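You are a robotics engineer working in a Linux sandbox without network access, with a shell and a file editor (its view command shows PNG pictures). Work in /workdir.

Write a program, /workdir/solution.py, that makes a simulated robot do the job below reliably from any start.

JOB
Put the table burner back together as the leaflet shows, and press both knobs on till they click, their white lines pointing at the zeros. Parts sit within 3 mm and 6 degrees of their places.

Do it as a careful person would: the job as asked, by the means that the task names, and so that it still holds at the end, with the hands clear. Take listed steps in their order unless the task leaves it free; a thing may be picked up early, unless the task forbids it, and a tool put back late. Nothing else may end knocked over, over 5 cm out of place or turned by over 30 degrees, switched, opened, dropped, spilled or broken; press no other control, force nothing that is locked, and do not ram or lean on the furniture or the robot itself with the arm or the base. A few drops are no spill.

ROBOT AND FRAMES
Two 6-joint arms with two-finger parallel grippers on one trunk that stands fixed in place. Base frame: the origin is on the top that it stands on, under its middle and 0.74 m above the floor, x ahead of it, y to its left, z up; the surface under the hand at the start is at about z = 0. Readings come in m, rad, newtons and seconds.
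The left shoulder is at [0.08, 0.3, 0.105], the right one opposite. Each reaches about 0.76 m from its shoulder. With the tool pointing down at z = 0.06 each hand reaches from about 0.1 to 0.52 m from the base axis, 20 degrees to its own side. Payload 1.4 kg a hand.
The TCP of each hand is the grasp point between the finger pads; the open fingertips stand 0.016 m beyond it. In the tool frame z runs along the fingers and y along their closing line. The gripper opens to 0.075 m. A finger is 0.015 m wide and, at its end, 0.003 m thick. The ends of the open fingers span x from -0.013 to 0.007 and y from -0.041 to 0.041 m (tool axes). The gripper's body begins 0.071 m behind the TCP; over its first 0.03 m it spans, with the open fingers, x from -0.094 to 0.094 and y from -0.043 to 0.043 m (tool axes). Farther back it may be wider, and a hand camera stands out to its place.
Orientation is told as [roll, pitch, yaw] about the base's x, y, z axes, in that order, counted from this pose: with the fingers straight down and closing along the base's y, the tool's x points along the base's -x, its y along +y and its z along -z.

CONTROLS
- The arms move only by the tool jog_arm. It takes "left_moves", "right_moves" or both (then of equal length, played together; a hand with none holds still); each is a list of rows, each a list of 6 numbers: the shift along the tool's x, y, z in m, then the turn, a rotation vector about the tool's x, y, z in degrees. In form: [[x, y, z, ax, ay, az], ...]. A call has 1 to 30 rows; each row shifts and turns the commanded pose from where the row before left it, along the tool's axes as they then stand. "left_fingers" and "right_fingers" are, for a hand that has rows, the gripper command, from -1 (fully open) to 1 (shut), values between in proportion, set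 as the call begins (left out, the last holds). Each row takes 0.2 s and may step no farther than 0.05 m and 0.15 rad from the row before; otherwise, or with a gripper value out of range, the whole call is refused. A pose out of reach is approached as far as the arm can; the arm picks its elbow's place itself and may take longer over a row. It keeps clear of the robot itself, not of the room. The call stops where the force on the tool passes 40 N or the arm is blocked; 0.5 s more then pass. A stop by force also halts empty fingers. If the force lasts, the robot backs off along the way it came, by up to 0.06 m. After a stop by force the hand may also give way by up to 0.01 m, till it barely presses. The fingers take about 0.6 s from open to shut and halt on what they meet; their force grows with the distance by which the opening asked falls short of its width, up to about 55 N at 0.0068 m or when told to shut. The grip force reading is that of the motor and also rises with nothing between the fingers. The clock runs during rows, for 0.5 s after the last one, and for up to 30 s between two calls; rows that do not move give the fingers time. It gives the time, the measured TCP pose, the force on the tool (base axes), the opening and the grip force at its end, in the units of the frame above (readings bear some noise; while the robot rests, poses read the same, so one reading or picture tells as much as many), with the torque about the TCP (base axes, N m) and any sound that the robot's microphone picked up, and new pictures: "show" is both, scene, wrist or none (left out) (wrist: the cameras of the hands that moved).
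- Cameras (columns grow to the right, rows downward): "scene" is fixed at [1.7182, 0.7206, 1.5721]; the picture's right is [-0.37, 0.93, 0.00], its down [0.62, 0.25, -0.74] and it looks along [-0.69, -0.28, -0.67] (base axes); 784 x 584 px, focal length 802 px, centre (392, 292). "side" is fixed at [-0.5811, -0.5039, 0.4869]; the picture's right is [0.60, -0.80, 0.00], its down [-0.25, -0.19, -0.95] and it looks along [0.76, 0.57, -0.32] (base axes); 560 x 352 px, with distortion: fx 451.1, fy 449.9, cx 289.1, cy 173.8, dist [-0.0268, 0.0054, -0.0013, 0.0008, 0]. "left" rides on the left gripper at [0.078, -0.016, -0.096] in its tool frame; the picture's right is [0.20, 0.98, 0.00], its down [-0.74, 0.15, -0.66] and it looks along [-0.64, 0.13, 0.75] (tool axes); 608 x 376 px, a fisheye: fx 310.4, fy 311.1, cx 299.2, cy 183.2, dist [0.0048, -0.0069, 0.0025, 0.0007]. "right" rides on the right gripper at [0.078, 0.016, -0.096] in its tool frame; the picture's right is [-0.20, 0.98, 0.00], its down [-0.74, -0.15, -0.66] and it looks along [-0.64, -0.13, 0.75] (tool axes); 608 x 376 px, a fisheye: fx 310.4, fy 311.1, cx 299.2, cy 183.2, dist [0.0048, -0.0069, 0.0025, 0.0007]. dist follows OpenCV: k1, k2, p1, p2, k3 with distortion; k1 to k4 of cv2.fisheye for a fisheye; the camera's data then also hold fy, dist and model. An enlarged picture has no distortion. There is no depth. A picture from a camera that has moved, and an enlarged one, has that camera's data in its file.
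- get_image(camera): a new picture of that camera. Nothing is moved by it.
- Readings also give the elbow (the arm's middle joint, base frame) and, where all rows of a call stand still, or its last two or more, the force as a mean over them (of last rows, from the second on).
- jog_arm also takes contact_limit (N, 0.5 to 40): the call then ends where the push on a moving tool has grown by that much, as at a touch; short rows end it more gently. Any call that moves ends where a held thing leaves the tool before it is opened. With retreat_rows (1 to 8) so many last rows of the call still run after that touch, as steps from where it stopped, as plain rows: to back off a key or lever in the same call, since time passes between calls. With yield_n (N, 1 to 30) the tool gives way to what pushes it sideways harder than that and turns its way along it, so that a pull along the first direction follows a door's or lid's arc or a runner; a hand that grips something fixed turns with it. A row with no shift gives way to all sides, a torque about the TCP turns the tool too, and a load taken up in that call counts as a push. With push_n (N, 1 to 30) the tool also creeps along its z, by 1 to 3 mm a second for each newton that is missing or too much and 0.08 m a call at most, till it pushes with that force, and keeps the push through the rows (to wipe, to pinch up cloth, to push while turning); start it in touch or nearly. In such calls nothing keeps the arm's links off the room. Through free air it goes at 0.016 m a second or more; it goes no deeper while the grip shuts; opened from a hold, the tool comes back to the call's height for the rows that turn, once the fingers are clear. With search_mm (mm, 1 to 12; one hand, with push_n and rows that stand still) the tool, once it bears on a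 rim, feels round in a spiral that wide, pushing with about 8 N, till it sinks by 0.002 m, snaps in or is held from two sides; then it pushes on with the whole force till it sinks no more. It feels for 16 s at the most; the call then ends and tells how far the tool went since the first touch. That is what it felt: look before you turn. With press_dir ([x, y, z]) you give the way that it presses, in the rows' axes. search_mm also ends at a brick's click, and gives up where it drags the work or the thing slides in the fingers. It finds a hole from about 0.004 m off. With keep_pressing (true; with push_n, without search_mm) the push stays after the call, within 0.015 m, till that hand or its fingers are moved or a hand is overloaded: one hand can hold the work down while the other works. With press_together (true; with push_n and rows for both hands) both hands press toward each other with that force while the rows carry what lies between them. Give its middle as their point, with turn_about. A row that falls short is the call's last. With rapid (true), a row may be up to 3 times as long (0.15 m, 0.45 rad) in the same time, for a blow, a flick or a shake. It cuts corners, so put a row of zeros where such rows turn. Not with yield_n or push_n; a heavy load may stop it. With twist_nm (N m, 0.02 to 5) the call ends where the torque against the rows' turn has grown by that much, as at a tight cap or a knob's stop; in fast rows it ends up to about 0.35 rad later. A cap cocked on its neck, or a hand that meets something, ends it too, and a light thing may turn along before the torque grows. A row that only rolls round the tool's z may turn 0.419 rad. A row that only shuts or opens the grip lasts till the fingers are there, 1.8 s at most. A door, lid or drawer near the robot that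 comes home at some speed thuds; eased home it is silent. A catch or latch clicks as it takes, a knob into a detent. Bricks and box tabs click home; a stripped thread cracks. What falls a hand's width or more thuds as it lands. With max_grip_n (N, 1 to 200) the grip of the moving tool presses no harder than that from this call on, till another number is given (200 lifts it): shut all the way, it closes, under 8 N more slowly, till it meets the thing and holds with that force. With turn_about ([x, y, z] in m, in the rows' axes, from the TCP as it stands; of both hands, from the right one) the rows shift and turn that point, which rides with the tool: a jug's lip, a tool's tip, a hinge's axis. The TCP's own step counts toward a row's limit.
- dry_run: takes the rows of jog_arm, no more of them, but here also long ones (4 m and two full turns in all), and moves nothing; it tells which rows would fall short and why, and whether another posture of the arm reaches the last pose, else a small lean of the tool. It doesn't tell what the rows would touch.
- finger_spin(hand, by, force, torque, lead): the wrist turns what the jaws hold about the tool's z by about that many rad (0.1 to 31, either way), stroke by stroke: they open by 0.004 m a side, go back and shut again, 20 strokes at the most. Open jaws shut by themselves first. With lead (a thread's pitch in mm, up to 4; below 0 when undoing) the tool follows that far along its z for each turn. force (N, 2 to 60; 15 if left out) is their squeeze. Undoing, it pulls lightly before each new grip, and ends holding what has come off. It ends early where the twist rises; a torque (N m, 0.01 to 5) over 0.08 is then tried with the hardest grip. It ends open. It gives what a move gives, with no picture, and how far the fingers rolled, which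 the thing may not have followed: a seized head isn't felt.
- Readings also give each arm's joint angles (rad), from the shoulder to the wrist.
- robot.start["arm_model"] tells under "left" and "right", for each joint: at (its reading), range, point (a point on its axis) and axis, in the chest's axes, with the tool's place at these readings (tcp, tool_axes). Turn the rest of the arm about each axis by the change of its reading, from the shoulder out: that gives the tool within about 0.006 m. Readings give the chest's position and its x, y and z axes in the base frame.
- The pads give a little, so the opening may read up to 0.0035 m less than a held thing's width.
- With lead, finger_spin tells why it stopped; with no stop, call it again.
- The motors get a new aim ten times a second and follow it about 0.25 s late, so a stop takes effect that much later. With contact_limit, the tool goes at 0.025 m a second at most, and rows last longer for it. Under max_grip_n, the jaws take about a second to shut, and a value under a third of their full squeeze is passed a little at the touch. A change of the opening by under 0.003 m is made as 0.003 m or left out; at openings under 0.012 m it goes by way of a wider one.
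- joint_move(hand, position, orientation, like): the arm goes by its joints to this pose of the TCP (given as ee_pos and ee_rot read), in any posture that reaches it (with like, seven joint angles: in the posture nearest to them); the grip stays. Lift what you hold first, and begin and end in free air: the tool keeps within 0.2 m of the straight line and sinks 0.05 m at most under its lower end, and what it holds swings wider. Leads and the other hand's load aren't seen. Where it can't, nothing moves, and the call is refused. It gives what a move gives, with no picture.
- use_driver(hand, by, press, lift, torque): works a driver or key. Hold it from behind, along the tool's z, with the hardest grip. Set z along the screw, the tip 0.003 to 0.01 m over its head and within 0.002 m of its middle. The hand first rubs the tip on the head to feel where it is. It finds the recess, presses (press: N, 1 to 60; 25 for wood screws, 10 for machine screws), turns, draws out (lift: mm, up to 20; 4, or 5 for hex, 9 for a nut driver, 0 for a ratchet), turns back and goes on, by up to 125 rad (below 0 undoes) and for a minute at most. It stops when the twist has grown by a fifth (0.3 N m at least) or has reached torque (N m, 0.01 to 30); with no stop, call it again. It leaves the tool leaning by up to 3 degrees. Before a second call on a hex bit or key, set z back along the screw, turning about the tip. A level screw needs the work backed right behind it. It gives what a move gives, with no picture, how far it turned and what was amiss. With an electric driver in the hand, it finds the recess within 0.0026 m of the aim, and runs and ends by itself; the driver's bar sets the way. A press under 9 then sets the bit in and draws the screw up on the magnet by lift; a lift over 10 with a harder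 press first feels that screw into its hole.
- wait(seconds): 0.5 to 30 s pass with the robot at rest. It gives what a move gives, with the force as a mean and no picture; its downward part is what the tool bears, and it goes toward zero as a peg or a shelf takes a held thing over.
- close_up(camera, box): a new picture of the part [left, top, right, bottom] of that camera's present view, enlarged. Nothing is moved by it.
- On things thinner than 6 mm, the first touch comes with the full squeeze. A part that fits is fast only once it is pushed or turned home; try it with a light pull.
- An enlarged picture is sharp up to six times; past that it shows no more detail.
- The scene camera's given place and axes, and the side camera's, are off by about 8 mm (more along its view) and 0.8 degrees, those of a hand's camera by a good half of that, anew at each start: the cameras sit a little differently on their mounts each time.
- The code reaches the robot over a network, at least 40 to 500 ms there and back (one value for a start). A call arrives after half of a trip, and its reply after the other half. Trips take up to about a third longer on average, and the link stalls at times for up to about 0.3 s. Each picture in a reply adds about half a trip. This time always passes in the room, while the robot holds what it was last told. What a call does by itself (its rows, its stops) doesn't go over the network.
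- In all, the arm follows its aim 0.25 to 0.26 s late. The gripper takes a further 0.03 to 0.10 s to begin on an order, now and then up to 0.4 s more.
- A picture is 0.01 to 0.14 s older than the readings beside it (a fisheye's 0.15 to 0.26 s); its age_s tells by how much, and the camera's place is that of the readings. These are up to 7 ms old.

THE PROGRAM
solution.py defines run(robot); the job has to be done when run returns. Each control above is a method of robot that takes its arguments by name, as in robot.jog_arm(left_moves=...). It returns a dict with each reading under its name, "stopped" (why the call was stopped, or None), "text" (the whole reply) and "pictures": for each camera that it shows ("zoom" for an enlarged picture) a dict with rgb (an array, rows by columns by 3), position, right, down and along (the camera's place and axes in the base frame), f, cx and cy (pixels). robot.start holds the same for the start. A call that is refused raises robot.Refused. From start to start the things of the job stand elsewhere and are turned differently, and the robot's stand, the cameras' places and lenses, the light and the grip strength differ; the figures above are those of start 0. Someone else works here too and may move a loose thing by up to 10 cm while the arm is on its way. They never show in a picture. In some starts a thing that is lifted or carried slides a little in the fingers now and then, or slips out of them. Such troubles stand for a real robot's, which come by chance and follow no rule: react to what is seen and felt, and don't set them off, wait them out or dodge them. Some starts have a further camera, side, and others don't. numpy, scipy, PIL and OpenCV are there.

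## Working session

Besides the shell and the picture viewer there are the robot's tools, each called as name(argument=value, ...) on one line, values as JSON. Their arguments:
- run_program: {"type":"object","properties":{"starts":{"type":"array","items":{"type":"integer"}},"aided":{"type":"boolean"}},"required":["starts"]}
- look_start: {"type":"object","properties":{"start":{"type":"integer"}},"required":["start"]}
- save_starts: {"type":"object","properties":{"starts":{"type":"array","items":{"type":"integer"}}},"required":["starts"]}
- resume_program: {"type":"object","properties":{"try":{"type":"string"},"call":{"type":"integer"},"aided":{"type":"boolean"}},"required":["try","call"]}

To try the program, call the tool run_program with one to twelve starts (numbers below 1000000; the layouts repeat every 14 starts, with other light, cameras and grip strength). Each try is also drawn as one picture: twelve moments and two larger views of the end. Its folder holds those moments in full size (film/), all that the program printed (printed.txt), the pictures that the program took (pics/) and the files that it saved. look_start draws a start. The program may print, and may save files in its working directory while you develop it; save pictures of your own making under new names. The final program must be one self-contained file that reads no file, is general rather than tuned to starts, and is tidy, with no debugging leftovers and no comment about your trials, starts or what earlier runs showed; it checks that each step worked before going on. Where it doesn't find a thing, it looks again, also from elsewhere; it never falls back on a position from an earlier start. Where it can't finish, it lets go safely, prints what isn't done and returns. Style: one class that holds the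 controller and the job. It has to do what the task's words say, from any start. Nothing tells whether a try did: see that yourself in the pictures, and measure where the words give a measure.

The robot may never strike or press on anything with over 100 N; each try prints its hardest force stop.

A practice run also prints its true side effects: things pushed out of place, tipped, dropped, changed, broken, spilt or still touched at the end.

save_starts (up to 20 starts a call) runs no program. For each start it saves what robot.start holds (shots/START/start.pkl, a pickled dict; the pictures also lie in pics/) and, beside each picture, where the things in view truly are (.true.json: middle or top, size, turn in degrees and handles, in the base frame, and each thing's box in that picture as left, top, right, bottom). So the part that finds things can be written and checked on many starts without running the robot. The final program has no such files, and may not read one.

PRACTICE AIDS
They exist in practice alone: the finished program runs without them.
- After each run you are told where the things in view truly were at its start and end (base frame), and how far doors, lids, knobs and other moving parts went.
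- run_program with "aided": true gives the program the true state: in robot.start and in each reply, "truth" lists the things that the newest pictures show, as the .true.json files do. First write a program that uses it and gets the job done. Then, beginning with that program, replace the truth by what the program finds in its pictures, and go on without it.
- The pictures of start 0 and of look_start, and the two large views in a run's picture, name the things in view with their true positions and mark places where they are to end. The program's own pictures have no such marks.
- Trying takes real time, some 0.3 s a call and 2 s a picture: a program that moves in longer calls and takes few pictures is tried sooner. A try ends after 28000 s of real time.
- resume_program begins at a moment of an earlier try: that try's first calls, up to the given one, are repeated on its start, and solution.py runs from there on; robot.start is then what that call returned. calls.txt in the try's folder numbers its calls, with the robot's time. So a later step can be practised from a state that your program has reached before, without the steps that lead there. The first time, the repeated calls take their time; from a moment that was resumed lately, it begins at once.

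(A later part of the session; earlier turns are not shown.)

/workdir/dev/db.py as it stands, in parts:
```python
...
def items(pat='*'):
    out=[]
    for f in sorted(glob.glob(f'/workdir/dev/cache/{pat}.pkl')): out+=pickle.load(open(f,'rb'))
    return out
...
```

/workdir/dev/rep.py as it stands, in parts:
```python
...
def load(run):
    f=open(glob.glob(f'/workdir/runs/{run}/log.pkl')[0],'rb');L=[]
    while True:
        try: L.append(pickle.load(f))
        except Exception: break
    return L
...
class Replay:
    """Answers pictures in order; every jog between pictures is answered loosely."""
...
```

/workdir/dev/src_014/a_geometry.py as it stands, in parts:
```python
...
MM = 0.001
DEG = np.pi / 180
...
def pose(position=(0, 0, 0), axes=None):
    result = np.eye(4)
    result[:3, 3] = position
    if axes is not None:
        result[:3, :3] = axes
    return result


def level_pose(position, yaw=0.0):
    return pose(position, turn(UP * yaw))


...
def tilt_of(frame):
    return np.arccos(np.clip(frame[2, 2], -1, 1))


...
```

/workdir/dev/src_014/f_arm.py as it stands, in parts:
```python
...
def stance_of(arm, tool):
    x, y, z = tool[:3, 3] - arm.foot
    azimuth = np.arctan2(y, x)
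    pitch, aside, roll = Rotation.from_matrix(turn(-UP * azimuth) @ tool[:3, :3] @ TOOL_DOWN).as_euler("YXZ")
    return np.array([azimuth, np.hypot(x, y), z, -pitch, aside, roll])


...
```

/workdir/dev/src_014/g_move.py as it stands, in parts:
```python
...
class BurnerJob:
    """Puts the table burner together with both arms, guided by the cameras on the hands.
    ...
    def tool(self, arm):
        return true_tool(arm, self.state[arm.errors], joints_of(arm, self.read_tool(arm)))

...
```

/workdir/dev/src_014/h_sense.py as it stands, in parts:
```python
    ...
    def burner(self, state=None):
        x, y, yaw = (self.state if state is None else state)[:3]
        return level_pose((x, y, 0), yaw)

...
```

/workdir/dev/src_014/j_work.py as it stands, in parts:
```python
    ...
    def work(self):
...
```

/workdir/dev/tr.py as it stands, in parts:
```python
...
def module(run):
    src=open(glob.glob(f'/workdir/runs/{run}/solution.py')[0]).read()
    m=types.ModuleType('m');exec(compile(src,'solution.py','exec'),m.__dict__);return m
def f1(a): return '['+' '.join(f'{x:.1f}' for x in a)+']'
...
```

```bash
cd /workdir/dev && awk '$1>=400 && $1<=450' tr/014_38.txt | cut -c1-220; grep PLAN tr/014_37.txt tr/014_31.txt tr/014_40.txt | cut -c1-200
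```

```text
400     jog 10 {'push_n': 30, 'press_dir': [-0.001706065362172767, 0.007618830875352604, 0.999969520914049]} [259.2 197.9 76.0] F [3.9, -1.5, 30.2] op 0.0112 50.2  ['heard: snap']
401     jog 8 {'push_n': 2, 'press_dir': [-0.001706065362172767, 0.007618830875352604, 0.999969520914049]} [261.7 197.7 79.1] F [-3.3, 0.2, 1.9] op 0.0112 49.9  
402     jog 2  [261.8 199.0 78.1] F [-0.3, 0.4, 0.9] op 0.0212 0.1  
403     jog 4  [262.0 199.5 104.3] F [0.9, 0.1, -0.8] op 0.0212 0.0  
404    burner 0.79/83 d[-0.1 0.8 0.4]
404   sits knob True 0.7 [0.3 0.2 -0.0 -0.6 1.1 1.3]
404 PLAN knob right cost 2.5 w12  [  42  140   31    8    8 -134] [ 63 385  80   3 -11 104] t 710.6
405     jog 1  [262.4 199.6 111.9] F [-1.6, 0.9, -0.4] op 0.0212 0.1  
406     jog 18  [237.0 446.2 156.4] F [-0.4, -2.2, -2.7] op 0.0212 0.0  
407     jog 2  [236.0 448.2 155.6] F [0.1, -0.7, -0.5] op 0.0212 0.1  
408     jog 22  [165.4 -206.8 97.6] F [0.4, -1.1, 0.5] op 0.0267 0.2  
409     jog 3  [161.1 -205.1 87.1] F [0.0, -0.7, 0.6] op 0.0267 0.1  
410   aim 0.68 [-0.3 -0.7 -2.0] z -2.5
411     jog 4  [161.4 -205.1 82.4] F [1.2, -0.2, -0.3] op 0.0267 0.0  ["right hand out of reach, approached as far as the arm can: row 1 (row 1: the arm would meet the robot's body; short by 0.008 m and 0.035 rad)"]
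412 PRINT Setback: the knob needs another grip.
412 PLAN knob right cost 3.3 w34  [ 44 139  25   0   0 127] [ 64 382  79   0   0  13] t 728.6
413     jog 2  [160.8 -205.2 96.0] F [-0.3, -0.4, -0.4] op 0.0267 0.1  
414     jog 30  [160.8 -204.2 97.0] F [1.0, 1.1, 1.8] op 0.0488 0.0  
415     jog 10  [160.9 -203.1 96.6] F [-0.4, 1.6, 0.7] op 0.0488 0.0  
416     jog 3  [159.6 -205.5 86.2] F [0.9, 0.1, 0.3] op 0.0488 0.0  
417   aim 0.72 [-0.5 0.3 -1.6] z -1.2
418     jog 4  [164.3 -201.8 54.7] F [-0.2, 1.5, 0.6] op 0.0488 0.1  
419     jog 2  [164.1 -202.1 54.3] F [-0.1, 0.6, 1.5] op 0.0486 0.0  ["right hand out of reach, approached as far as the arm can: row 1 (row 1: the arm would meet the robot's body; short by 0.004 m and 0.017 rad)"]
420   aim 0.68 [-0.4 -0.6 1.2] z -0.0
421     jog 1  [164.1 -202.1 54.2] F [0.9, 1.3, 0.9] op 0.0486 0.1  ["right hand out of reach, approached as far as the arm can: row 1 (row 1: the arm would meet the robot's body; short by 0.01 m and 0.017 rad)"]
422     jog 6 {'contact_limit': 9} [164.1 -202.2 54.2] F [-0.2, 0.5, 0.6] op 0.0486 0.1  ["right hand out of reach, approached as far as the arm can: row 1 (row 1: the arm would meet the robot's body; short by 0.004 m an
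423     jog 1  [164.1 -202.2 54.2] F [-0.5, 1.6, 0.6] op 0.0486 0.1  ["right hand out of reach, approached as far as the arm can: row 1 (row 1: the arm would meet the robot's body; short by 0.004 m and 0.017 rad)"]
423 PRINT Setback: the fingers met something over the knob.
423 PLAN knob right cost 3.8 w34 relay [ 45 136  26   0   0 -54] [ 68 256  26   0   0 -17] t 751.3
424     jog 4  [162.9 -201.9 94.7] F [-0.3, -0.6, -1.8] op 0.0488 0.1  
425     jog 28  [156.8 -202.4 96.8] F [1.2, 0.7, 0.7] op 0.0488 0.2  
426     jog 3  [155.3 -204.5 87.6] F [-0.6, 0.8, 0.2] op 0.0488 0.0  
427   aim 0.74 [0.4 -0.3 -1.4] z -1.6
428     jog 4  [157.2 -203.0 50.8] F [-0.2, -0.1, 0.7] op 0.0488 0.1  
429   aim 0.67 [-0.5 0.6 1.0] z -0.5
430     jog 1  [155.3 -203.4 45.0] F [0.8, 0.1, 0.8] op 0.0488 0.0  
431     jog 4 {'contact_limit': 9} [156.1 -203.1 25.3] F [0.0, 0.7, 1.6] op 0.0488 0.0  
432     jog 2  [156.3 -203.1 25.2] F [-1.0, -0.1, 0.5] op 0.0333 50.2  
432   picked opening 0.0333
433     jog 7  [154.4 -204.1 105.2] F [0.5, -0.7, -1.4] op 0.0333 49.9  
434     jog 14  [157.2 -60.1 106.0] F [-0.5, 0.6, -0.6] op 0.0333 49.8  
435     jog 3  [153.0 -63.9 97.1] F [1.0, 0.4, -0.4] op 0.0333 50.2  
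437     jog 5  [154.9 -63.2 43.4] F [-1.3, -1.5, -0.8] op 0.0333 49.8  
438     jog 5 {'contact_limit': 9} [153.5 -62.6 26.3] F [0.8, 1.9, 1.7] op 0.0333 49.9 stopped in row 5 (right hand): the force on the tool changed by as much as was asked; the commanded pose now l 
439     jog 1 {'contact_limit': 9} [153.1 -63.1 26.2] F [0.9, -0.2, -0.1] op 0.0333 50.2 stopped in row 1 (right hand): the force on the tool changed by as much as was asked; the commanded pose now l 
440     jog 2  [153.4 -62.4 26.3] F [0.0, -0.1, -0.1] op 0.0433 0.0  
441     jog 4  [154.1 -61.1 51.2] F [-0.1, -0.6, 0.0] op 0.0433 0.1  
441 PLAN knob right cost 1.0 w12  [  69  259   26    0    0 -108] [ 63 386  79   0   0 104] t 788.4
442     jog 4  [152.1 -63.0 95.3] F [0.7, -0.4, -0.9] op 0.0433 0.0  
443     jog 20  [154.2 -56.3 97.7] F [1.7, 0.4, 0.3] op 0.0273 0.1  
444     jog 3  [151.9 -60.4 87.1] F [-0.5, 0.1, 0.6] op 0.0273 0.0  
445   aim 0.68 [0.4 -0.5 -1.5] z -1.6
446     jog 4  [154.7 -60.9 50.4] F [-0.5, -0.2, 1.2] op 0.0273 0.0  
447   aim 0.73 [-0.3 0.4 0.9] z -0.7
448     jog 1  [154.0 -60.8 44.7] F [1.1, 1.9, -0.8] op 0.0273 0.0  
449     jog 4 {'contact_limit': 9} [152.5 -60.9 25.6] F [0.0, 0.2, 0.3] op 0.0273 0.0  
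450     jog 2  [152.7 -60.4 25.5] F [0.0, -1.6, 0.2] op 0.0114 50.4  
450   picked opening 0.0114
tr/014_37.txt:81 PLAN drip ring right cost 0.8 w2  [-43 301  27   7  -5  58] [ 40 178  70  -1  -8  -5] t 149.7
tr/014_37.txt:109 PLAN drip ring left cost 0.8 w2  [  9 224  22   5  -7  36] [-64 369  70   8   1  99] t 196.0
tr/014_37.txt:135 PLAN large burner body left cost 3.0 w54 relay [-20 450  42   0   0 110] [-68 219  38   0   0  53] t 240.5
tr/014_37.txt:153 PLAN large burner body right cost 1.0 w54  [ 78 405  38   0   0 -94] [ 24 180  72   0   0 -19] t 277.2
tr/014_37.txt:183 PLAN small burner body right cost 1.4 w42  [-17 452  42   0   0 107] [  50  300   72    0    0 -105] t 333.2
tr/014_37.txt:205 PLAN large flame crown right cost 1.0 w58  [-20 367  25   0   0  95] [ 24 180  85   0   0  -4] t 374.1
tr/014_37.txt:230 PLAN small flame crown left cost 1.4 w46  [-21 374  22   0   0 -84] [-63 421  85   0   0 113] t 417.7
tr/014_37.txt:255 PLAN large burner cap right cost 3.9 w58  [ 60 534  22  22   0   0] [ 25 177  96  18 -12 -33] t 466.6
tr/014_37.txt:284 PLAN small burner cap right cost 1.0 w46  [-25 288  24   0   0 -65] [ 49 300  96   0   0 106] t 521.4
tr/014_37.txt:398 PLAN pan support left cost 1.6 w8  [  0 363  43   1   6  80] [-55 386  87   4   4  45] t 803.5
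tr/014_37.txt:421 PLAN pan support right cost 1.6 w8  [-39 427  47   4  -5 -52] [  4 175  87   6  -1 -14] t 843.1
tr/014_37.txt:446 PLAN knob right cost 2.1 w12  [-89 163  27   0   0  34] [ 12 276  79   0   0 -21] t 887.1
tr/014_37.txt:470 PLAN knob left cost 3.5 w12 relay [-25 225  29   0   0  50] [-68 229  26   0   0 -27] t 935.6
tr/014_37.txt:490 PLAN knob right cost 1.5 w12  [ 78 390  27   6   1   7] [ 35 363  79   4  -4 -45] t 980.0
tr/014_31.txt:81 PLAN drip ring left cost 0.7 w2  [ 40 225  24   8   3 -70] [-25 371  70   8  -1 -94] t 120.8
tr/014_31.txt:108 PLAN drip ring right cost 0.9 w2  [  9 222  22  -1  -8 -10] [ 61 418  70   8   0  91] t 160.8
tr/014_31.txt:137 PLAN large burner body left cost 1.3 w54  [  11  410   39    0    0 -101] [-26 423  72   0   0 103] t 205.1
tr/014_31.txt:164 PLAN small burner body right cost 2.1 w42  [ 14 425  37  12   3  15] [ 62 465  72  12   0   0] t 249.1
tr/014_31.txt:193 PLAN large flame crown right cost 3.1 w58 relay [ 18 350  22   0   0 -93] [ 60 306  20   0   0 -90] t 286.1
tr/014_31.txt:210 PLAN large flame crown left cost 1.3 w58  [-66 371  20   0   0  96] [-26 422  85   0   0 102] t 317.8
tr/014_31.txt:235 PLAN small flame crown left cost 0.8 w46  [ 11 326  24   0   0  94] [-41 292  85   0   0 102] t 356.3
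tr/014_31.txt:257 PLAN large burner cap left cost 1.5 w58  [ 15 243  23   0   0 -90] [-26 422  96   0   0 102] t 384.1
tr/014_31.txt:284 PLAN small burner cap right cost 2.2 w46  [ 24 272  25  -7   9 -53] [ 62 470  96   6 -10 120] t 422.0
tr/014_31.txt:404 PLAN pan support left cost 1.5 w8  [ 19 403  44   6  -2 -15] [-32 379  87   3  -5 -56] t 673.3
tr/014_31.txt:427 PLAN pan support right cost 2.2 w8  [  1 320  47   0 -11  88] [ 60 409  88   6  -9 122] t 704.0
tr/014_31.txt:454 PLAN knob left cost 1.0 w12  [ 24 181  30   0   0  10] [-19 233  79   0   0 -69] t 746.0
tr/014_31.txt:480 PLAN knob left cost 5.8 w12  [-70 535  29  19  18  42] [-10 382  79   6 -25 -77] t 793.1
tr/014_40.txt:81 PLAN drip ring left cost 0.7 w2  [ 40 217  24   8   3 -70] [-41 328  70   8   0 -92] t 133.5
tr/014_40.txt:106 PLAN drip ring right cost 0.9 w2  [-29 215  22   2   8 -16] [ 71 350  70   8   1 -84] t 176.9
tr/014_40.txt:133 PLAN large burner body left cost 1.1 w54  [  7 387  41   0   0 -67] [ -42  380   72    0    0 -106] t 217.8
tr/014_40.txt:159 PLAN small burner body right cost 1.3 w42  [  9 408  42   0   0 111] [  72  402   72    0    0 -100] t 260.3
tr/014_40.txt:189 PLAN large flame crown right cost 1.8 w58  [ 10 328  23   5  11  64] [ 51 440  85  12  -1  -4] t 316.8
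tr/014_40.txt:212 PLAN small flame crown left cost 0.9 w46  [ 10 307  22   0   0 -85] [-59 252  85   0   0 -74] t 350.9
tr/014_40.txt:237 PLAN large burner cap left cost 1.0 w58  [ 13 225  24   0   0  92] [ -42  378   96    0    0 -106] t 393.5
tr/014_40.txt:264 PLAN small burner cap right cost 1.5 w46  [ 13 248  25   1   6  77] [ 72 398  96   6  -1  -9] t 445.2
tr/014_40.txt:291 PLAN pan support left cost 1.1 w8  [ 17 387  46   6  -2 -18] [-50 336  87   4  -5 -53] t 494.2
tr/014_40.txt:315 PLAN pan support right cost 1.3 w8  [-13 334  42   0   0 -73] [ 68 345  87   0   0 -80] t 533.7
tr/014_40.txt:344 PLAN knob left cost 1.5 w12  [ 27 166  29   0   0  11] [-26 338  79   0   0 104] t 579.1
tr/014_40.txt:350 PLAN knob left cost 2.6 w34  [ 26 171  29  -1   6  98] [-37 185  79   5   3  25] t 592.1
tr/014_40.txt:375 PLAN knob right cost 2.6 w12 relay [ 10 179  32   0   0 -40] [ 57 240  26   0   0 -28] t 636.4
tr/014_40.txt:395 PLAN knob left cost 1.0 w12  [-72 418  26   0   0 102] [-25 337  79   0   0 -77] t 673.9
```

```bash
cd /workdir/dev && cat d5.py; ls ../runs/012_start1/; sed -n 100,239p ../src/c_shapes.py
```

```text
from d1 import *
from scipy.optimize import minimize
D=[]
for h,far,op,st,t in out:
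    r,w=why(t)
    if far or r not in(0,3): continue
    a=A[h];T=stance_pose(a,*st);q=joints_of(a,T);az,pitch=(a.home_angles+a.signs*(q-a.at))[:2]
    D.append((inverse(level_pose(a.foot))@T,az,pitch,a.side,r==0,ease(a,q,T),op,st))
T,az,pitch,side,ok,E,op,st=map(np.array,zip(*D))
H=np.c_[np.cos(az),np.sin(az),0*az];up=H*np.sin(pitch)[:,None]+UP*np.cos(pitch)[:,None];sh=H*.02+UP*.105
def dist(p,x):
    p=np.einsum('nij,nj->ni',T[:,:3,:3],p)+T[:,:3,3];w=p-sh
    armd=np.linalg.norm(w-up*np.maximum((w*up).sum(1),0)[:,None],axis=1)
    base=np.sqrt(p[:,0]**2+np.maximum(np.abs(p[:,1])-x[12]*np.maximum(0,1-p[:,2]/x[13]),0)**2+np.maximum(p[:,2]-x[15],0)**2)-x[14]
    return np.minimum(armd,base)

def gap(x):
    x=x*MM;o=np.ones(len(T));y=np.r_[np.zeros(12),.086,.143,0,.1]
    return np.min([dist(np.c_[x[0]*o,-x[1]*side,x[2]*o],y)-x[3]]+[dist(np.c_[x[k]*o,s*(x[k+1]+(k>4)*(op-.049)/2)*o,x[k+2]*o],y)-x[k+3] for s in(-1,1) for k in(4,8,12)],0)/MM
x0=np.array([77,18,-131,70,-21,0,-64,95,0,30,-5,53,-60,30,-50,50.])
for k in range(4):
    r=minimize(lambda x:np.logaddexp(0,-(2*ok-1)*gap(x)/1.5).sum()+((x-x0)**2).sum()/3000,x0+np.random.randn(16)*10*(k>0),method='BFGS')
    g=gap(r.x);print(round(r.fun,1),r.x.round(),'false ok',np.sort(g[(g>0)&~ok]).round(),'false no',np.sort(g[(g<0)&ok]).round())
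calls.txt
dry.pkl
film
film.png
pics
printed.txt
solution.py
        pieces += [box((-63.8, 60 * s - 3.8, 35.7), (63.8, 60 * s + 3.8, 44.1), 5),
                   box((60 * s - 3.8, -63.8, 35.7), (60 * s + 3.8, 63.8, 44.1), 5),
                   box((35.3 * s, -3.7, 45.5), (63.8 * s, 3.7, 54.2)),
                   box((-3.7, 35.3 * s, 45.5), (3.7, 63.8 * s, 54.2))]
    return shape(*pieces)


def knob_shape():
    stripe = [line((1.5 * s, 2.9, 24.6), (1.5 * s, 17.4, 24.6), 1.2) for s in SIGNS]
    stripe += [line((-1.5, y, 24.6), (1.5, y, 24.6), 1.2) for y in (2.9, 17.4)]
    return shape(cylinder(17.9, 0.1, 8.1), box((-5.9, -16.7, 8.1), (5.9, 16.7, 23.2), 2), *stripe)


# A finger's cross-sections in the tool frame, mm: z, near x, far x, inner y, outer y.
FINGER = np.array([[16, 3.2, -4.7, 0.2, 2.5], [14.5, 5.2, -7.1, 0.2, 2.8], [4, 5.1, -17.9, 0.3, 4.9],
                   [-6, 5.1, -25, 0.4, 6.2], [-22, 5, -39.5, 1.4, 11.8],
                   [-40, 4.9, -55.6, 2.5, 19.6], [-54, 4.8, -87.6, 3.4, 25.4]]) * MM


def finger_corners(opening):
    """Corners of both fingers in the tool frame: finger, section, corner, coordinate."""
    z, near, far, inner, outer = FINGER.T
    outline = ((near, inner), (near, outer), ((near + far) / 2, outer),
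               (far, np.minimum(outer, inner + 3 * MM)), (far, inner))
    return np.array([np.stack([np.c_[x, sign * (opening / 2 + y), z] for x, y in outline], axis=1)
                     for sign in SIGNS])


def grips(width, tip, contact, yaw=0, cant=0, cost=0, leans=(0, 6, 12, 17, 22, 26, 34, -11, -22, -30), firm=True):
    """Ways to grip a part, with the tool leaning more or less about its closing line (mm and degrees).

    The pads meet the part around the contact point and the fingertips reach down to the height tip.
    Only firm grips are used to fit a part.
    """
    result = []
    for lean in leans:
        axes = turn([cant * DEG, 0, 0]) @ turn([0, -lean * DEG, 0]) @ TOOL_DOWN
        height = tip * MM - (finger_corners(0).reshape(-1, 3) @ axes[2]).min()
        middle = np.subtract(contact, (3, 0, 0)) * MM
        tool = level_pose((0, 0, 0), yaw * DEG) @ pose(middle + axes[:, 2] * (height - middle[2]) / axes[2, 2], axes)
        result.append(Record(pose=tool, hold=inverse(tool), width=width * MM, opening=min(width + 15, 75) * MM,
                             tip=tip * MM, cost=cost + (lean / 14) ** 2, firm=firm))
    return result


def part_kind(name, model, tint, face, top, seat, depth, places, turns, *grip_sets):
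    """One kind of part (lengths in mm).

    face: points on it that have its tint; top: height of its clearest outline; seat: height of its
    underside once it is in place; depth: how far it sinks in; turns: its order of symmetry.
    """
    feet = [(x + r * np.cos(a), y + r * np.sin(a), low) for x, y, _, r, low, _ in model.tubes
            for a in np.arange(12) * np.pi / 6]
    return Record(name=name, shape=model, tint=tint, face=shape(face).points, top=top * MM, depth=depth * MM,
                  grips=sum(grip_sets, []), hull=np.vstack([model.points[::3], feet]),
                  radius=np.linalg.norm(model.points[:, :2], axis=1).max(), height=model.extent[2],
                  seats=[pose(np.r_[place, seat] * MM) for place in places],
                  round=turns == ROUND, period=2 * np.pi / turns,
                  turns=[level_pose((0, 0, 0), 2 * np.pi * k / turns) for k in range(turns)])


ROUND = 24
BURNER = burner_shape()
TRAY = tray_shape()
RING = part_kind("drip ring", ring_shape(), "grey", circle(36, 2.2), 12.2, 50, 6.5, SOCKETS.values(), ROUND,
                 *[grips(2.5, 3.5, (0, 51 * s, 9), cant=-8.5 * s) for s in SIGNS])
BODIES = [part_kind(f"{size} burner body", body_shape(radius, stem), "grey", circle(radius - 2, 36), 36, 34, 22,
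                    [SOCKETS[size]], ROUND, grips(2 * radius, 22, (0, 0, 30)))
          for size, radius, stem in (("large", 27, 15.7), ("small", 21, 12.2))]
CROWNS = [part_kind(f"{size} flame crown", crown_shape(radius), "yellow", circle(radius - 4, 16), 16, 65, 5,
                    [SOCKETS[size]], ROUND, grips(2 * radius, 4, (0, 0, 11)))
          for size, radius in (("large", 29), ("small", 23))]
CAPS = [part_kind(f"{size} burner cap", cap_shape(radius), "grey", circle(radius - 8, 13), 12.2, 75, 6,
                  [SOCKETS[size]], ROUND, grips(2 * radius, 4.5, (0, 0, 9)))
        for size, radius in (("large", 29), ("small", 23))]
SUPPORT = part_kind("pan support", support_shape(), "grey",
                    join(*[line((-60, 60 * s, 44), (60, 60 * s, 44), 10) for s in SIGNS]), 44.1, 44, 6,
                    SOCKETS.values(), 4, *[grips(8, 27, (21, 60 * s, 40)) for s in SIGNS],
                    *[grips(29, 43, (0, 49.5 * s, 49), cost=1.5) for s in SIGNS])
KNOB = part_kind("knob", knob_shape(), "red", circle(11, 8), 8.1, 53, 12, SPINDLES.values(), 1,
                 *[grips(12, 10, (0, 0, 18), yaw) for yaw in (90, 270)],
                 *[grips(34, 10, (0, 0, 18), yaw, cost=0.8) for yaw in (0, 180)],
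                 *[grips(36, 2, (0, 0, 6), yaw, cost=5, leans=(0, -14, -22, -30), firm=False)
                   for yaw in range(0, 360, 18)])
# In the leaflet's order.
KINDS = [RING, *BODIES, *CROWNS, *CAPS, SUPPORT, KNOB]


def turned_like(kind, frame, other):
    """Of the poses that a part's symmetry makes the same as this one, the one turned most like the other."""
    yaw = yaw_of(inverse(frame) @ other)
    return frame @ level_pose((0, 0, 0), yaw if kind.round else yaw - wrap(yaw, kind.period))


def blocked(solid, points, eye, skin=0.3 * MM):
    """Which lines of sight from the points to the eye, all in its frame, pass through a shape."""
    way = eye - points
    way = np.where(np.abs(way) < 1e-9, 1e-9, way)
    hit = np.zeros(len(points), bool)
    for corners in solid.boxes:
        ends = np.array([corners[:3] + skin - points, corners[3:] - skin - points]) / way
        hit |= np.maximum(ends.min(0).max(1), 0) < np.minimum(ends.max(0).min(1), 1)
    for x, y, bore, radius, low, high in solid.tubes:
        ends = np.clip((np.array([[low + skin], [high - skin]]) - points[:, 2]) / way[:, 2], 0, 1)
        start, flat = points[:, :2] - (x, y), way[:, :2]
        nearest = np.clip(-(start * flat).sum(1) / (flat ** 2).sum(1), ends.min(0), ends.max(0))
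        reach = np.linalg.norm(start + np.vstack([ends, nearest])[..., None] * flat, axis=-1)
        hit |= (ends[0] != ends[1]) & (reach[2] < radius - skin) & (reach.max(0) > bore + skin)
    return hit


def clearance(solid, frame, points):
    """Distance of points from a shape at a pose and from all that lies under it; far points get 0.1 m."""
    local, gaps = carry(inverse(frame), points), np.full(len(points), 0.1)
    near = np.all(np.abs(local) < solid.extent + 40 * MM, axis=1)
    if near.any():
        local = local[near]
        beyond = np.maximum((solid.boxes[:, None, :3] - local) * [1, 1, 0], local - solid.boxes[:, None, 3:])
        x, y, bore, radius, _, high = solid.tubes.T[..., None]
        reach = np.hypot(local[:, 0] - x, local[:, 1] - y)
        across = np.maximum(np.maximum(reach - radius, bore - reach), 0)
        gaps[near] = np.vstack([np.linalg.norm(np.maximum(beyond, 0), axis=-1),
                                np.hypot(across, np.maximum(local[:, 2] - high, 0))]).min(0)
    return gaps


def finger_outlines(view, tool, opening):
    """Convex patches, in pixels, that the fingers cover; tool is given in the camera's frame."""
    pixels = project(view, carry(tool, finger_corners(opening))).astype(np.float32)
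    return [cv2.convexHull(finger[k:k + 2].reshape(-1, 2))[:, 0]
            for finger in pixels for k in range(len(FINGER) - 1)]


def hand_mask(view, tool, opening, margin=7):
    mask = np.zeros(view.rgb.shape[:2], np.uint8)
    palm = np.array([(x, y, z) for x in (-90, -40, 12) for y in range(-66, 67, 22) for z in (-53, -130)])
    patches = [cv2.convexHull(project(view, carry(tool, palm * MM)).astype(np.float32))[:, 0]]
    for patch in patches + finger_outlines(view, tool, opening):
        cv2.fillConvexPoly(mask, np.round(np.clip(patch, -9000, 9000)).astype(np.int32), 255)
    return cv2.dilate(mask, np.ones((2 * margin + 1, 2 * margin + 1), np.uint8))
```

```bash
cd /workdir/dev && cat > s1.py <<'EOF'
"""survey trace: s1.py run kindword -> prints per survey the loose parts of that kind; saves views to cache/sv_run.pkl"""
import sys,pickle
from tr import *
run=sys.argv[1];word=sys.argv[2]
m=module(run);L=load(run);R=Replay(L);job=m.BurnerJob(R);o=job.survey;V=[]
ofp=m.find_parts;last={}
def fp(view,screens=(),known=()):
    last['f']=r=ofp(view,screens,known);last['k']=[(p.kind.name,p.pose) for p in known];return r
m.find_parts=fp
def w(arm):
    v=o(arm)
    st=(m.stance_of(arm,job.tool(arm))/[DEG,MM,MM,DEG,DEG,DEG]).round().astype(int)
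    print(R.n,arm.hand,st,'found',[(f1(p.pose[:3,3]/MM),round(p.score,2)) for p in last['f'] if word in p.kind.name],'| loose',[(f1(p.pose[:2,3]/MM),p.sure) for p in job.loose if word in p.kind.name],flush=True)
    V.append(dict(n=R.n,view={k:x for k,x in vars(v).items() if k not in('arm','tone')},burner=job.burner(),known=last['k']))
    return v
job.survey=w
m.print=lambda *a:print('PRINT',*a)
try: job.work()
except End: pass
pickle.dump(V,open(f'cache/sv_{run}.pkl','wb'))
EOF
export OMP_NUM_THREADS=1 OPENBLAS_NUM_THREADS=1; (python s1.py 014_start37 support > o1.txt & python s1.py 014_start31 support > o2.txt; wait); cut -c1-190 o1.txt; echo; cut -c1-190 o2.txt
```

```text
33 left [-70 210 160   0   0   0] found [] | loose []
36 left [ -5 281 164   4   0  40] found [('[475.2 270.4 0.5]', np.float64(0.69))] | loose [('[475.2 270.4]', False)]
39 left [ 25 260 160   0   0   0] found [('[471.6 271.3 -0.9]', np.float64(0.75))] | loose [('[475.2 270.4]', False)]
42 left [ 15 281 164   4   0 -40] found [('[474.3 269.8 0.9]', np.float64(0.71))] | loose [('[475.2 270.4]', False)]
45 left [ 15 239 160   0   0 -75] found [] | loose [('[475.2 270.4]', False)]
69 right [ 70 211 161   0   0   0] found [] | loose [('[475.2 270.4]', False)]
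72 right [  5 280 163   4   0 -40] found [] | loose [('[475.2 270.4]', False)]
75 right [-25 260 159   0   0   0] found [] | loose [('[475.2 270.4]', False)]
78 right [-15 280 164   4   0  40] found [('[457.2 -550.4 4.9]', np.float64(0.7))] | loose [('[475.2 270.4]', False), ('[457.2 -550.4]', False)]
81 right [-15 240 160   0   0  75] found [('[454.5 -550.8 4.1]', np.float64(0.7))] | loose [('[475.2 270.4]', False), ('[454.5 -550.8]', False)]
84 right [-42 298  88   7  -5  58] found [] | loose [('[475.2 270.4]', False), ('[454.5 -550.8]', False)]
115 left [ 10 220  88   5  -7  36] found [('[475.7 271.5 -0.5]', np.float64(0.73))] | loose [('[475.2 270.4]', False), ('[454.5 -550.8]', False)]
139 left [-20 448  84  -1   0 110] found [] | loose [('[475.2 270.4]', False), ('[454.5 -550.8]', False)]
160 right [ 79 404  86   0   0 -94] found [] | loose [('[475.2 270.4]', False), ('[454.5 -550.8]', False)]
183 right [-17 381 151   9   0   0] found [('[455.5 -551.3 4.8]', np.float64(0.71))] | loose [('[475.2 270.4]', False), ('[454.5 -550.8]', False)]
186 right [-17 452  85   0   0 107] found [] | loose [('[475.2 270.4]', False), ('[454.5 -550.8]', False)]
210 right [-21 367  86   0   0  96] found [] | loose [('[475.2 270.4]', False), ('[454.5 -550.8]', False)]
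237 left [-21 374  86   0   0 -84] found [] | loose [('[475.2 270.4]', False), ('[454.5 -550.8]', False)]
262 right [ 60 533  84  25   0   0] found [] | loose [('[475.2 270.4]', False), ('[454.5 -550.8]', False)]
288 right [-25 288  88   0   0 -65] found [] | loose [('[475.2 270.4]', False), ('[454.5 -550.8]', False)]
319 left [ -4 366 151   6   0   0] found [('[478.8 270.7 -0.7]', np.float64(0.69))] | loose [('[475.2 270.4]', False), ('[454.5 -550.8]', False)]
322 left [ -4 366 154   3   0  70] found [('[476.7 273.4 -0.3]', np.float64(0.75))] | loose [('[475.2 270.4]', False), ('[454.5 -550.8]', False)]
325 left [ -4 365 153   3   0 -70] found [('[478.8 268.3 0.6]', np.float64(0.74))] | loose [('[475.2 270.4]', False), ('[454.5 -550.8]', False)]
330 right [-32 391 152   9   0   0] found [('[454.8 -548.9 3.3]', np.float64(0.69))] | loose [('[454.5 -550.8]', False)]
333 right [-33 389 156   6   0  70] found [('[454.3 -549.7 3.3]', np.float64(0.69))] | loose [('[454.5 -550.8]', False)]
336 right [-32 389 155   6   0 -70] found [('[453.4 -550.3 3.9]', np.float64(0.7))] | loose [('[454.5 -550.8]', False)]
341 left [-70 200 160   0   0  45] found [] | loose []
344 left [-60 301 169   8   0 -75] found [] | loose []
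347 left [-40 300 169   8   0 -75] found [] | loose []
351 left [ 30 300 167   8   0  75] found [] | loose []
354 left [ 70 200 161   0   0  45] found [] | loose []
357 left [ 80 301 168   8   0  75] found [] | loose []
362 right [ 70 200 160   0   0 -45] found [] | loose []
365 right [ 60 299 169   8   0  75] found [] | loose []
368 right [ 40 300 168   8   0  75] found [] | loose []
372 right [-30 301 168   8   0 -75] found [('[454.5 -550.0 3.6]', np.float64(0.7))] | loose [('[454.5 -550.0]', False)]
375 right [-32 388 151   9   0   0] found [('[454.6 -549.3 3.2]', np.float64(0.69)), ('[454.7 -549.3 3.1]', np.float64(0.69))] | loose [('[454.7 -549.3]', True)]
378 right [-32 389 155   6   0  70] found [('[454.7 -549.0 3.7]', np.float64(0.69)), ('[454.7 -549.0 3.7]', np.float64(0.69))] | loose [('[454.7 -549.0]', True)]
381 right [-32 389 154   6   0 -70] found [('[453.8 -549.9 3.9]', np.float64(0.69)), ('[453.8 -549.9 3.8]', np.float64(0.69))] | loose [('[453.8 -549.9]', True)]
384 right [-70 200 160   0   0 -45] found [] | loose [('[453.8 -549.9]', True)]
387 right [-80 300 168   8   0 -75] found [] | loose [('[453.8 -549.9]', True)]
392 left [-70 210 161   0   0   0] found [] | loose [('[453.8 -549.9]', True)]
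395 left [ -5 280 164   4   0  40] found [('[477.6 271.3 -1.3]', np.float64(0.7))] | loose [('[453.8 -549.9]', True), ('[477.6 271.3]', False)]
398 left [ -4 367 151   6   0   0] found [('[478.9 270.6 -0.4]', np.float64(0.68)), ('[479.0 270.6 -0.6]', np.float64(0.69))] | loose [('[453.8 -549.9]', True), ('[478.9 270.6]', True)]
401 left [  0 364  97   1   6  80] found [('[475.1 272.9 -1.2]', np.float64(0.73)), ('[475.1 273.0 -1.4]', np.float64(0.73))] | loose [('[453.8 -549.9]', True), ('[475.1 272.9]', True)]
426 right [-39 428 102   4  -5 -52] found [('[454.0 -548.6 3.8]', np.float64(0.74)), ('[454.0 -548.6 3.8]', np.float64(0.74))] | loose [('[454.0 -548.6]', True)]
450 right [-89 163  87   0   0  35] found [] | loose []
476 left [-25 225  87   0   0  50] found [] | loose []
497 right [ 77 390  84   6   1   7] found [] | loose []
PRINT The burner is put together.

24 left [-70 209 160   0   0   0] found [] | loose []
27 left [ -5 280 164   4   0  40] found [] | loose []
30 left [ 25 260 160   0   0   0] found [] | loose []
33 left [ 15 280 164   4   0 -40] found [('[420.2 493.9 3.8]', np.float64(0.65))] | loose [('[420.2 493.9]', False)]
36 left [ 15 239 160   0   0 -75] found [('[419.4 493.5 2.6]', np.float64(0.68)), ('[419.5 493.5 2.5]', np.float64(0.69))] | loose [('[419.4 493.5]', False)]
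69 right [ 70 210 160   0   0   0] found [] | loose [('[419.4 493.5]', False)]
72 right [  5 280 164   4   0 -40] found [('[440.8 -317.4 1.5]', np.float64(0.66))] | loose [('[419.4 493.5]', False), ('[440.8 -317.4]', False)]
75 right [-25 259 160   0   0   0] found [('[438.4 -315.3 -0.9]', np.float64(0.67))] | loose [('[419.4 493.5]', False), ('[440.8 -317.4]', False)]
78 right [-15 280 164   4   0  40] found [('[440.5 -314.1 0.4]', np.float64(0.65))] | loose [('[419.4 493.5]', False), ('[440.8 -317.4]', False)]
81 right [-15 240 160   0   0  75] found [('[439.5 -312.4 0.8]', np.float64(0.6))] | loose [('[419.4 493.5]', False), ('[440.8 -317.4]', False)]
86 left [ 39 220  89   8   3 -70] found [] | loose [('[419.4 493.5]', False), ('[440.8 -317.4]', False)]
115 right [ 11 222  88  -2  -8 -11] found [] | loose [('[419.4 493.5]', False), ('[440.8 -317.4]', False)]
144 left [  11  410   85    0    0 -101] found [] | loose [('[419.4 493.5]', False), ('[440.8 -317.4]', False)]
170 right [ 14 425  86  11   3  15] found [] | loose [('[419.4 493.5]', False), ('[440.8 -317.4]', False)]
196 right [ 18 348  86   0   0 -93] found [] | loose [('[419.4 493.5]', False), ('[440.8 -317.4]', False)]
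216 left [-66 371  87   0   0  96] found [] | loose [('[419.4 493.5]', False), ('[440.8 -317.4]', False)]
239 left [ 11 325  86   0   0  95] found [] | loose [('[419.4 493.5]', False), ('[440.8 -317.4]', False)]
261 left [ 15 242  87   0   0 -90] found [] | loose [('[419.4 493.5]', False), ('[440.8 -317.4]', False)]
290 right [ 24 272  88  -7   9 -53] found [] | loose [('[419.4 493.5]', False), ('[440.8 -317.4]', False)]
317 left [ 28 363 151   3   0   0] found [('[419.1 491.6 -0.3]', np.float64(0.66)), ('[419.1 491.6 -0.3]', np.float64(0.66))] | loose [('[440.8 -317.4]', False), ('[419.1 491.6]', True)]
320 left [ 28 362 151   0   0  70] found [('[417.9 492.4 0.3]', np.float64(0.66)), ('[417.9 492.5 0.2]', np.float64(0.66))] | loose [('[440.8 -317.4]', False), ('[417.9 492.4]', True)]
323 left [ 28 362 153   3   0 -70] found [('[419.3 490.4 0.4]', np.float64(0.64)), ('[419.4 490.4 0.3]', np.float64(0.64))] | loose [('[440.8 -317.4]', False), ('[419.3 490.4]', True)]
328 right [ -3 350 151   3   0   0] found [('[439.2 -311.1 3.7]', np.float64(0.62))] | loose [('[440.8 -317.4]', False), ('[419.3 490.4]', True)]
331 right [ -3 349 154   3   0  70] found [('[439.1 -310.6 3.5]', np.float64(0.7))] | loose [('[440.8 -317.4]', False), ('[419.3 490.4]', True)]
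334 right [ -3 350 153   3   0 -70] found [('[439.2 -312.4 3.9]', np.float64(0.7))] | loose [('[440.8 -317.4]', False), ('[419.3 490.4]', True)]
339 left [-70 200 159   0   0  45] found [('[420.1 489.6 1.1]', np.float64(0.61))] | loose [('[420.1 489.6]', True)]
342 left [-60 300 168   8   0 -75] found [] | loose [('[420.1 489.6]', True)]
345 left [-40 300 169   8   0 -75] found [] | loose [('[420.1 489.6]', True)]
349 left [ 30 300 168   8   0  75] found [('[418.8 492.3 -0.0]', np.float64(0.68)), ('[418.9 492.5 -0.3]', np.float64(0.68))] | loose [('[418.8 492.3]', True)]
352 left [ 70 200 160   0   0  45] found [] | loose [('[418.8 492.3]', True)]
355 left [ 80 300 168   8   0  75] found [] | loose [('[418.8 492.3]', True)]
360 right [ 70 200 160   0   0 -45] found [] | loose [('[418.8 492.3]', True)]
363 right [ 60 300 168   8   0  75] found [('[421.6 493.3 0.8]', np.float64(0.62))] | loose [('[421.6 493.3]', True)]
366 right [ 40 301 168   8   0  75] found [] | loose [('[421.6 493.3]', True)]
370 right [-30 299 168   8   0 -75] found [] | loose [('[421.6 493.3]', True)]
373 right [-70 199 160   0   0 -45] found [] | loose [('[421.6 493.3]', True)]
376 right [-80 301 168   8   0 -75] found [] | loose [('[421.6 493.3]', True)]
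381 left [-70 210 160   0   0   0] found [] | loose [('[421.6 493.3]', True)]
384 left [ -5 280 165   4   0  40] found [] | loose [('[421.6 493.3]', True)]
387 left [ 25 260 160   0   0   0] found [] | loose [('[421.6 493.3]', True)]
390 left [ 15 281 164   4   0 -40] found [('[419.6 491.2 0.4]', np.float64(0.65)), ('[419.9 491.4 0.1]', np.float64(0.65))] | loose [('[419.6 491.2]', True)]
393 left [ 15 239 160   0   0 -75] found [('[418.5 492.0 0.4]', np.float64(0.68)), ('[418.9 492.1 0.1]', np.float64(0.68))] | loose [('[418.5 492.0]', True)]
398 right [ 70 211 161   0   0   0] found [] | loose [('[418.5 492.0]', True)]
401 right [  5 280 164   4   0 -40] found [('[439.9 -310.5 2.8]', np.float64(0.67))] | loose [('[418.5 492.0]', True), ('[439.9 -310.5]', False)]
404 right [ -1 349 150   3   0   0] found [('[439.4 -312.0 3.3]', np.float64(0.63)), ('[439.4 -312.0 3.3]', np.float64(0.63))] | loose [('[418.5 492.0]', True), ('[439.4 -312.0]', True)]
409 left [ 19 403  97   6  -2 -15] found [('[418.0 491.1 1.5]', np.float64(0.7)), ('[418.0 491.1 1.4]', np.float64(0.7))] | loose [('[439.4 -312.0]', True), ('[418.0 491.1]', True)]
432 right [  1 320 100   0 -11  88] found [('[439.2 -310.3 4.0]', np.float64(0.69)), ('[439.2 -310.3 4.0]', np.float64(0.69))] | loose [('[439.2 -310.3]', True)]
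461 left [ 24 182  86   0   0  11] found [] | loose []
484 left [-70 535  86  22  18  42] found [] | loose []
PRINT The burner is put together.
```

```bash
cd /workdir && grep -n "== 0" src/*.py; cat src/a_geometry.py | sed -n 20,92p; cd dev; python -c "
from sol import *
print(np.mean([tilt_of(level_pose((0,0,0),y))==0 for y in np.random.rand(1000)*6]))"; cat d1.py | head -30
```

```text
src/c_shapes.py:37:        for axis in np.flatnonzero(np.array(pick) == 0):
src/d_fit.py:23:    seen = inside(view, pixels) & (points[:, 2] > 0.02) & (sample(view.mask, pixels) == 0)
src/d_fit.py:65:        strengths *= sample(view.mask, pixels[:, None] + offsets[..., None] * normals[:, None]) == 0
src/e_find.py:56:    level = (np.abs(kind.shape.points[:, 2] - kind.top) < 0.2 * MM) & (kind.shape.tangents[:, 2] == 0)
src/e_find.py:118:        seen = inside(view, probes) & (sample(view.mask, probes) == 0)
src/h_sense.py:148:        standing = [part for part in self.loose if tilt_of(part.pose) == 0]
    """Rotation matrix of a rotation vector."""
    return cv2.Rodrigues(np.asarray(vector, float))[0]


def turn_vector(matrix):
    return Rotation.from_matrix(matrix[:3, :3]).as_rotvec()


def pose(position=(0, 0, 0), axes=None):
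    result = np.eye(4)
    result[:3, 3] = position
    if axes is not None:
        result[:3, :3] = axes
    return result


def level_pose(position, yaw=0.0):
    return pose(position, turn(UP * yaw))


def inverse(frame):
    return pose(-frame[:3, :3].T @ frame[:3, 3], frame[:3, :3].T)


def carry(frame, points):
    """Points given in a frame, in that frame's parent."""
    return np.asarray(points, float) @ frame[:3, :3].T + frame[:3, 3]


def shifted(frame, shift):
    return pose(frame[:3, 3] + shift, frame[:3, :3])


def twist_pose(twist):
    return pose(twist[:3], turn(twist[3:]))


def pose_twist(frame):
    return np.r_[frame[:3, 3], turn_vector(frame)]


def yaw_of(frame):
    return np.arctan2(frame[1, 0] - frame[0, 1], frame[0, 0] + frame[1, 1])


def levelled(frame):
    return level_pose(frame[:3, 3], yaw_of(frame))


def tilt_of(frame):
    return np.arccos(np.clip(frame[2, 2], -1, 1))


def wrap(angle, period=2 * np.pi):
    return (angle + period / 2) % period - period / 2


def heading(angle):
    return np.array([np.cos(angle), np.sin(angle), 0.0])


def distance(frame, other):
    return np.linalg.norm(frame[:3, 3] - other[:3, 3])


def spread_of(shift, angle):
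    """Standard errors of a twist, from mm and degrees: one number for all three axes or one for each."""
    return np.r_[np.ones(3) * shift * MM, np.ones(3) * angle * DEG]


def without(items, *gone):
    return [item for item in items if not any(item is other for other in gone)]
0.817
from rep import *
import re,collections
out,start=pickle.load(open('../runs/012_start1/dry.pkl','rb'))
A={h:make_arm(start,h) for h in('left','right')}
def why(t):
    m=re.search(r'\(row (\d): ([^;]*)',t);return (int(m[1]),m[2][:38]) if m else (0,t[:30])
if __name__=='__main__':
  print(A['right'].limits.round(2).tolist(),A['right'].points.round(3).tolist())
  for k,v in sorted(collections.Counter((o[1],)+why(o[4]) for o in out).items()): print(k,v)
  import matplotlib;matplotlib.use('Agg');import matplotlib.pyplot as plt
  f,ax=plt.subplots(2,2,figsize=(13,10));ax=ax.ravel()
  for h,far,op,st,t in out:
    a=A[h];T=stance_pose(a,*st);e=ease(a,joints_of(a,T),T);r,w=why(t)
    if r not in(0,2 if far else 3): continue
    c='g' if r==0 else 'r' if 'body' in w else 'm' if 'other' in w else 'b'
    if not far:
        if e>0: ax[0].plot(st[1],st[2]+np.random.rand()*.004,c+'.')
        ax[1].plot(st[1],e,c+'.')
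        if e>0 and st[2]<.04: ax[2].plot(st[1],st[3]/DEG,c+'.')
    else: ax[3].plot(T[0,3],-a.side*T[1,3],c+'.')
  plt.tight_layout();plt.savefig('o.png',dpi=85)
```

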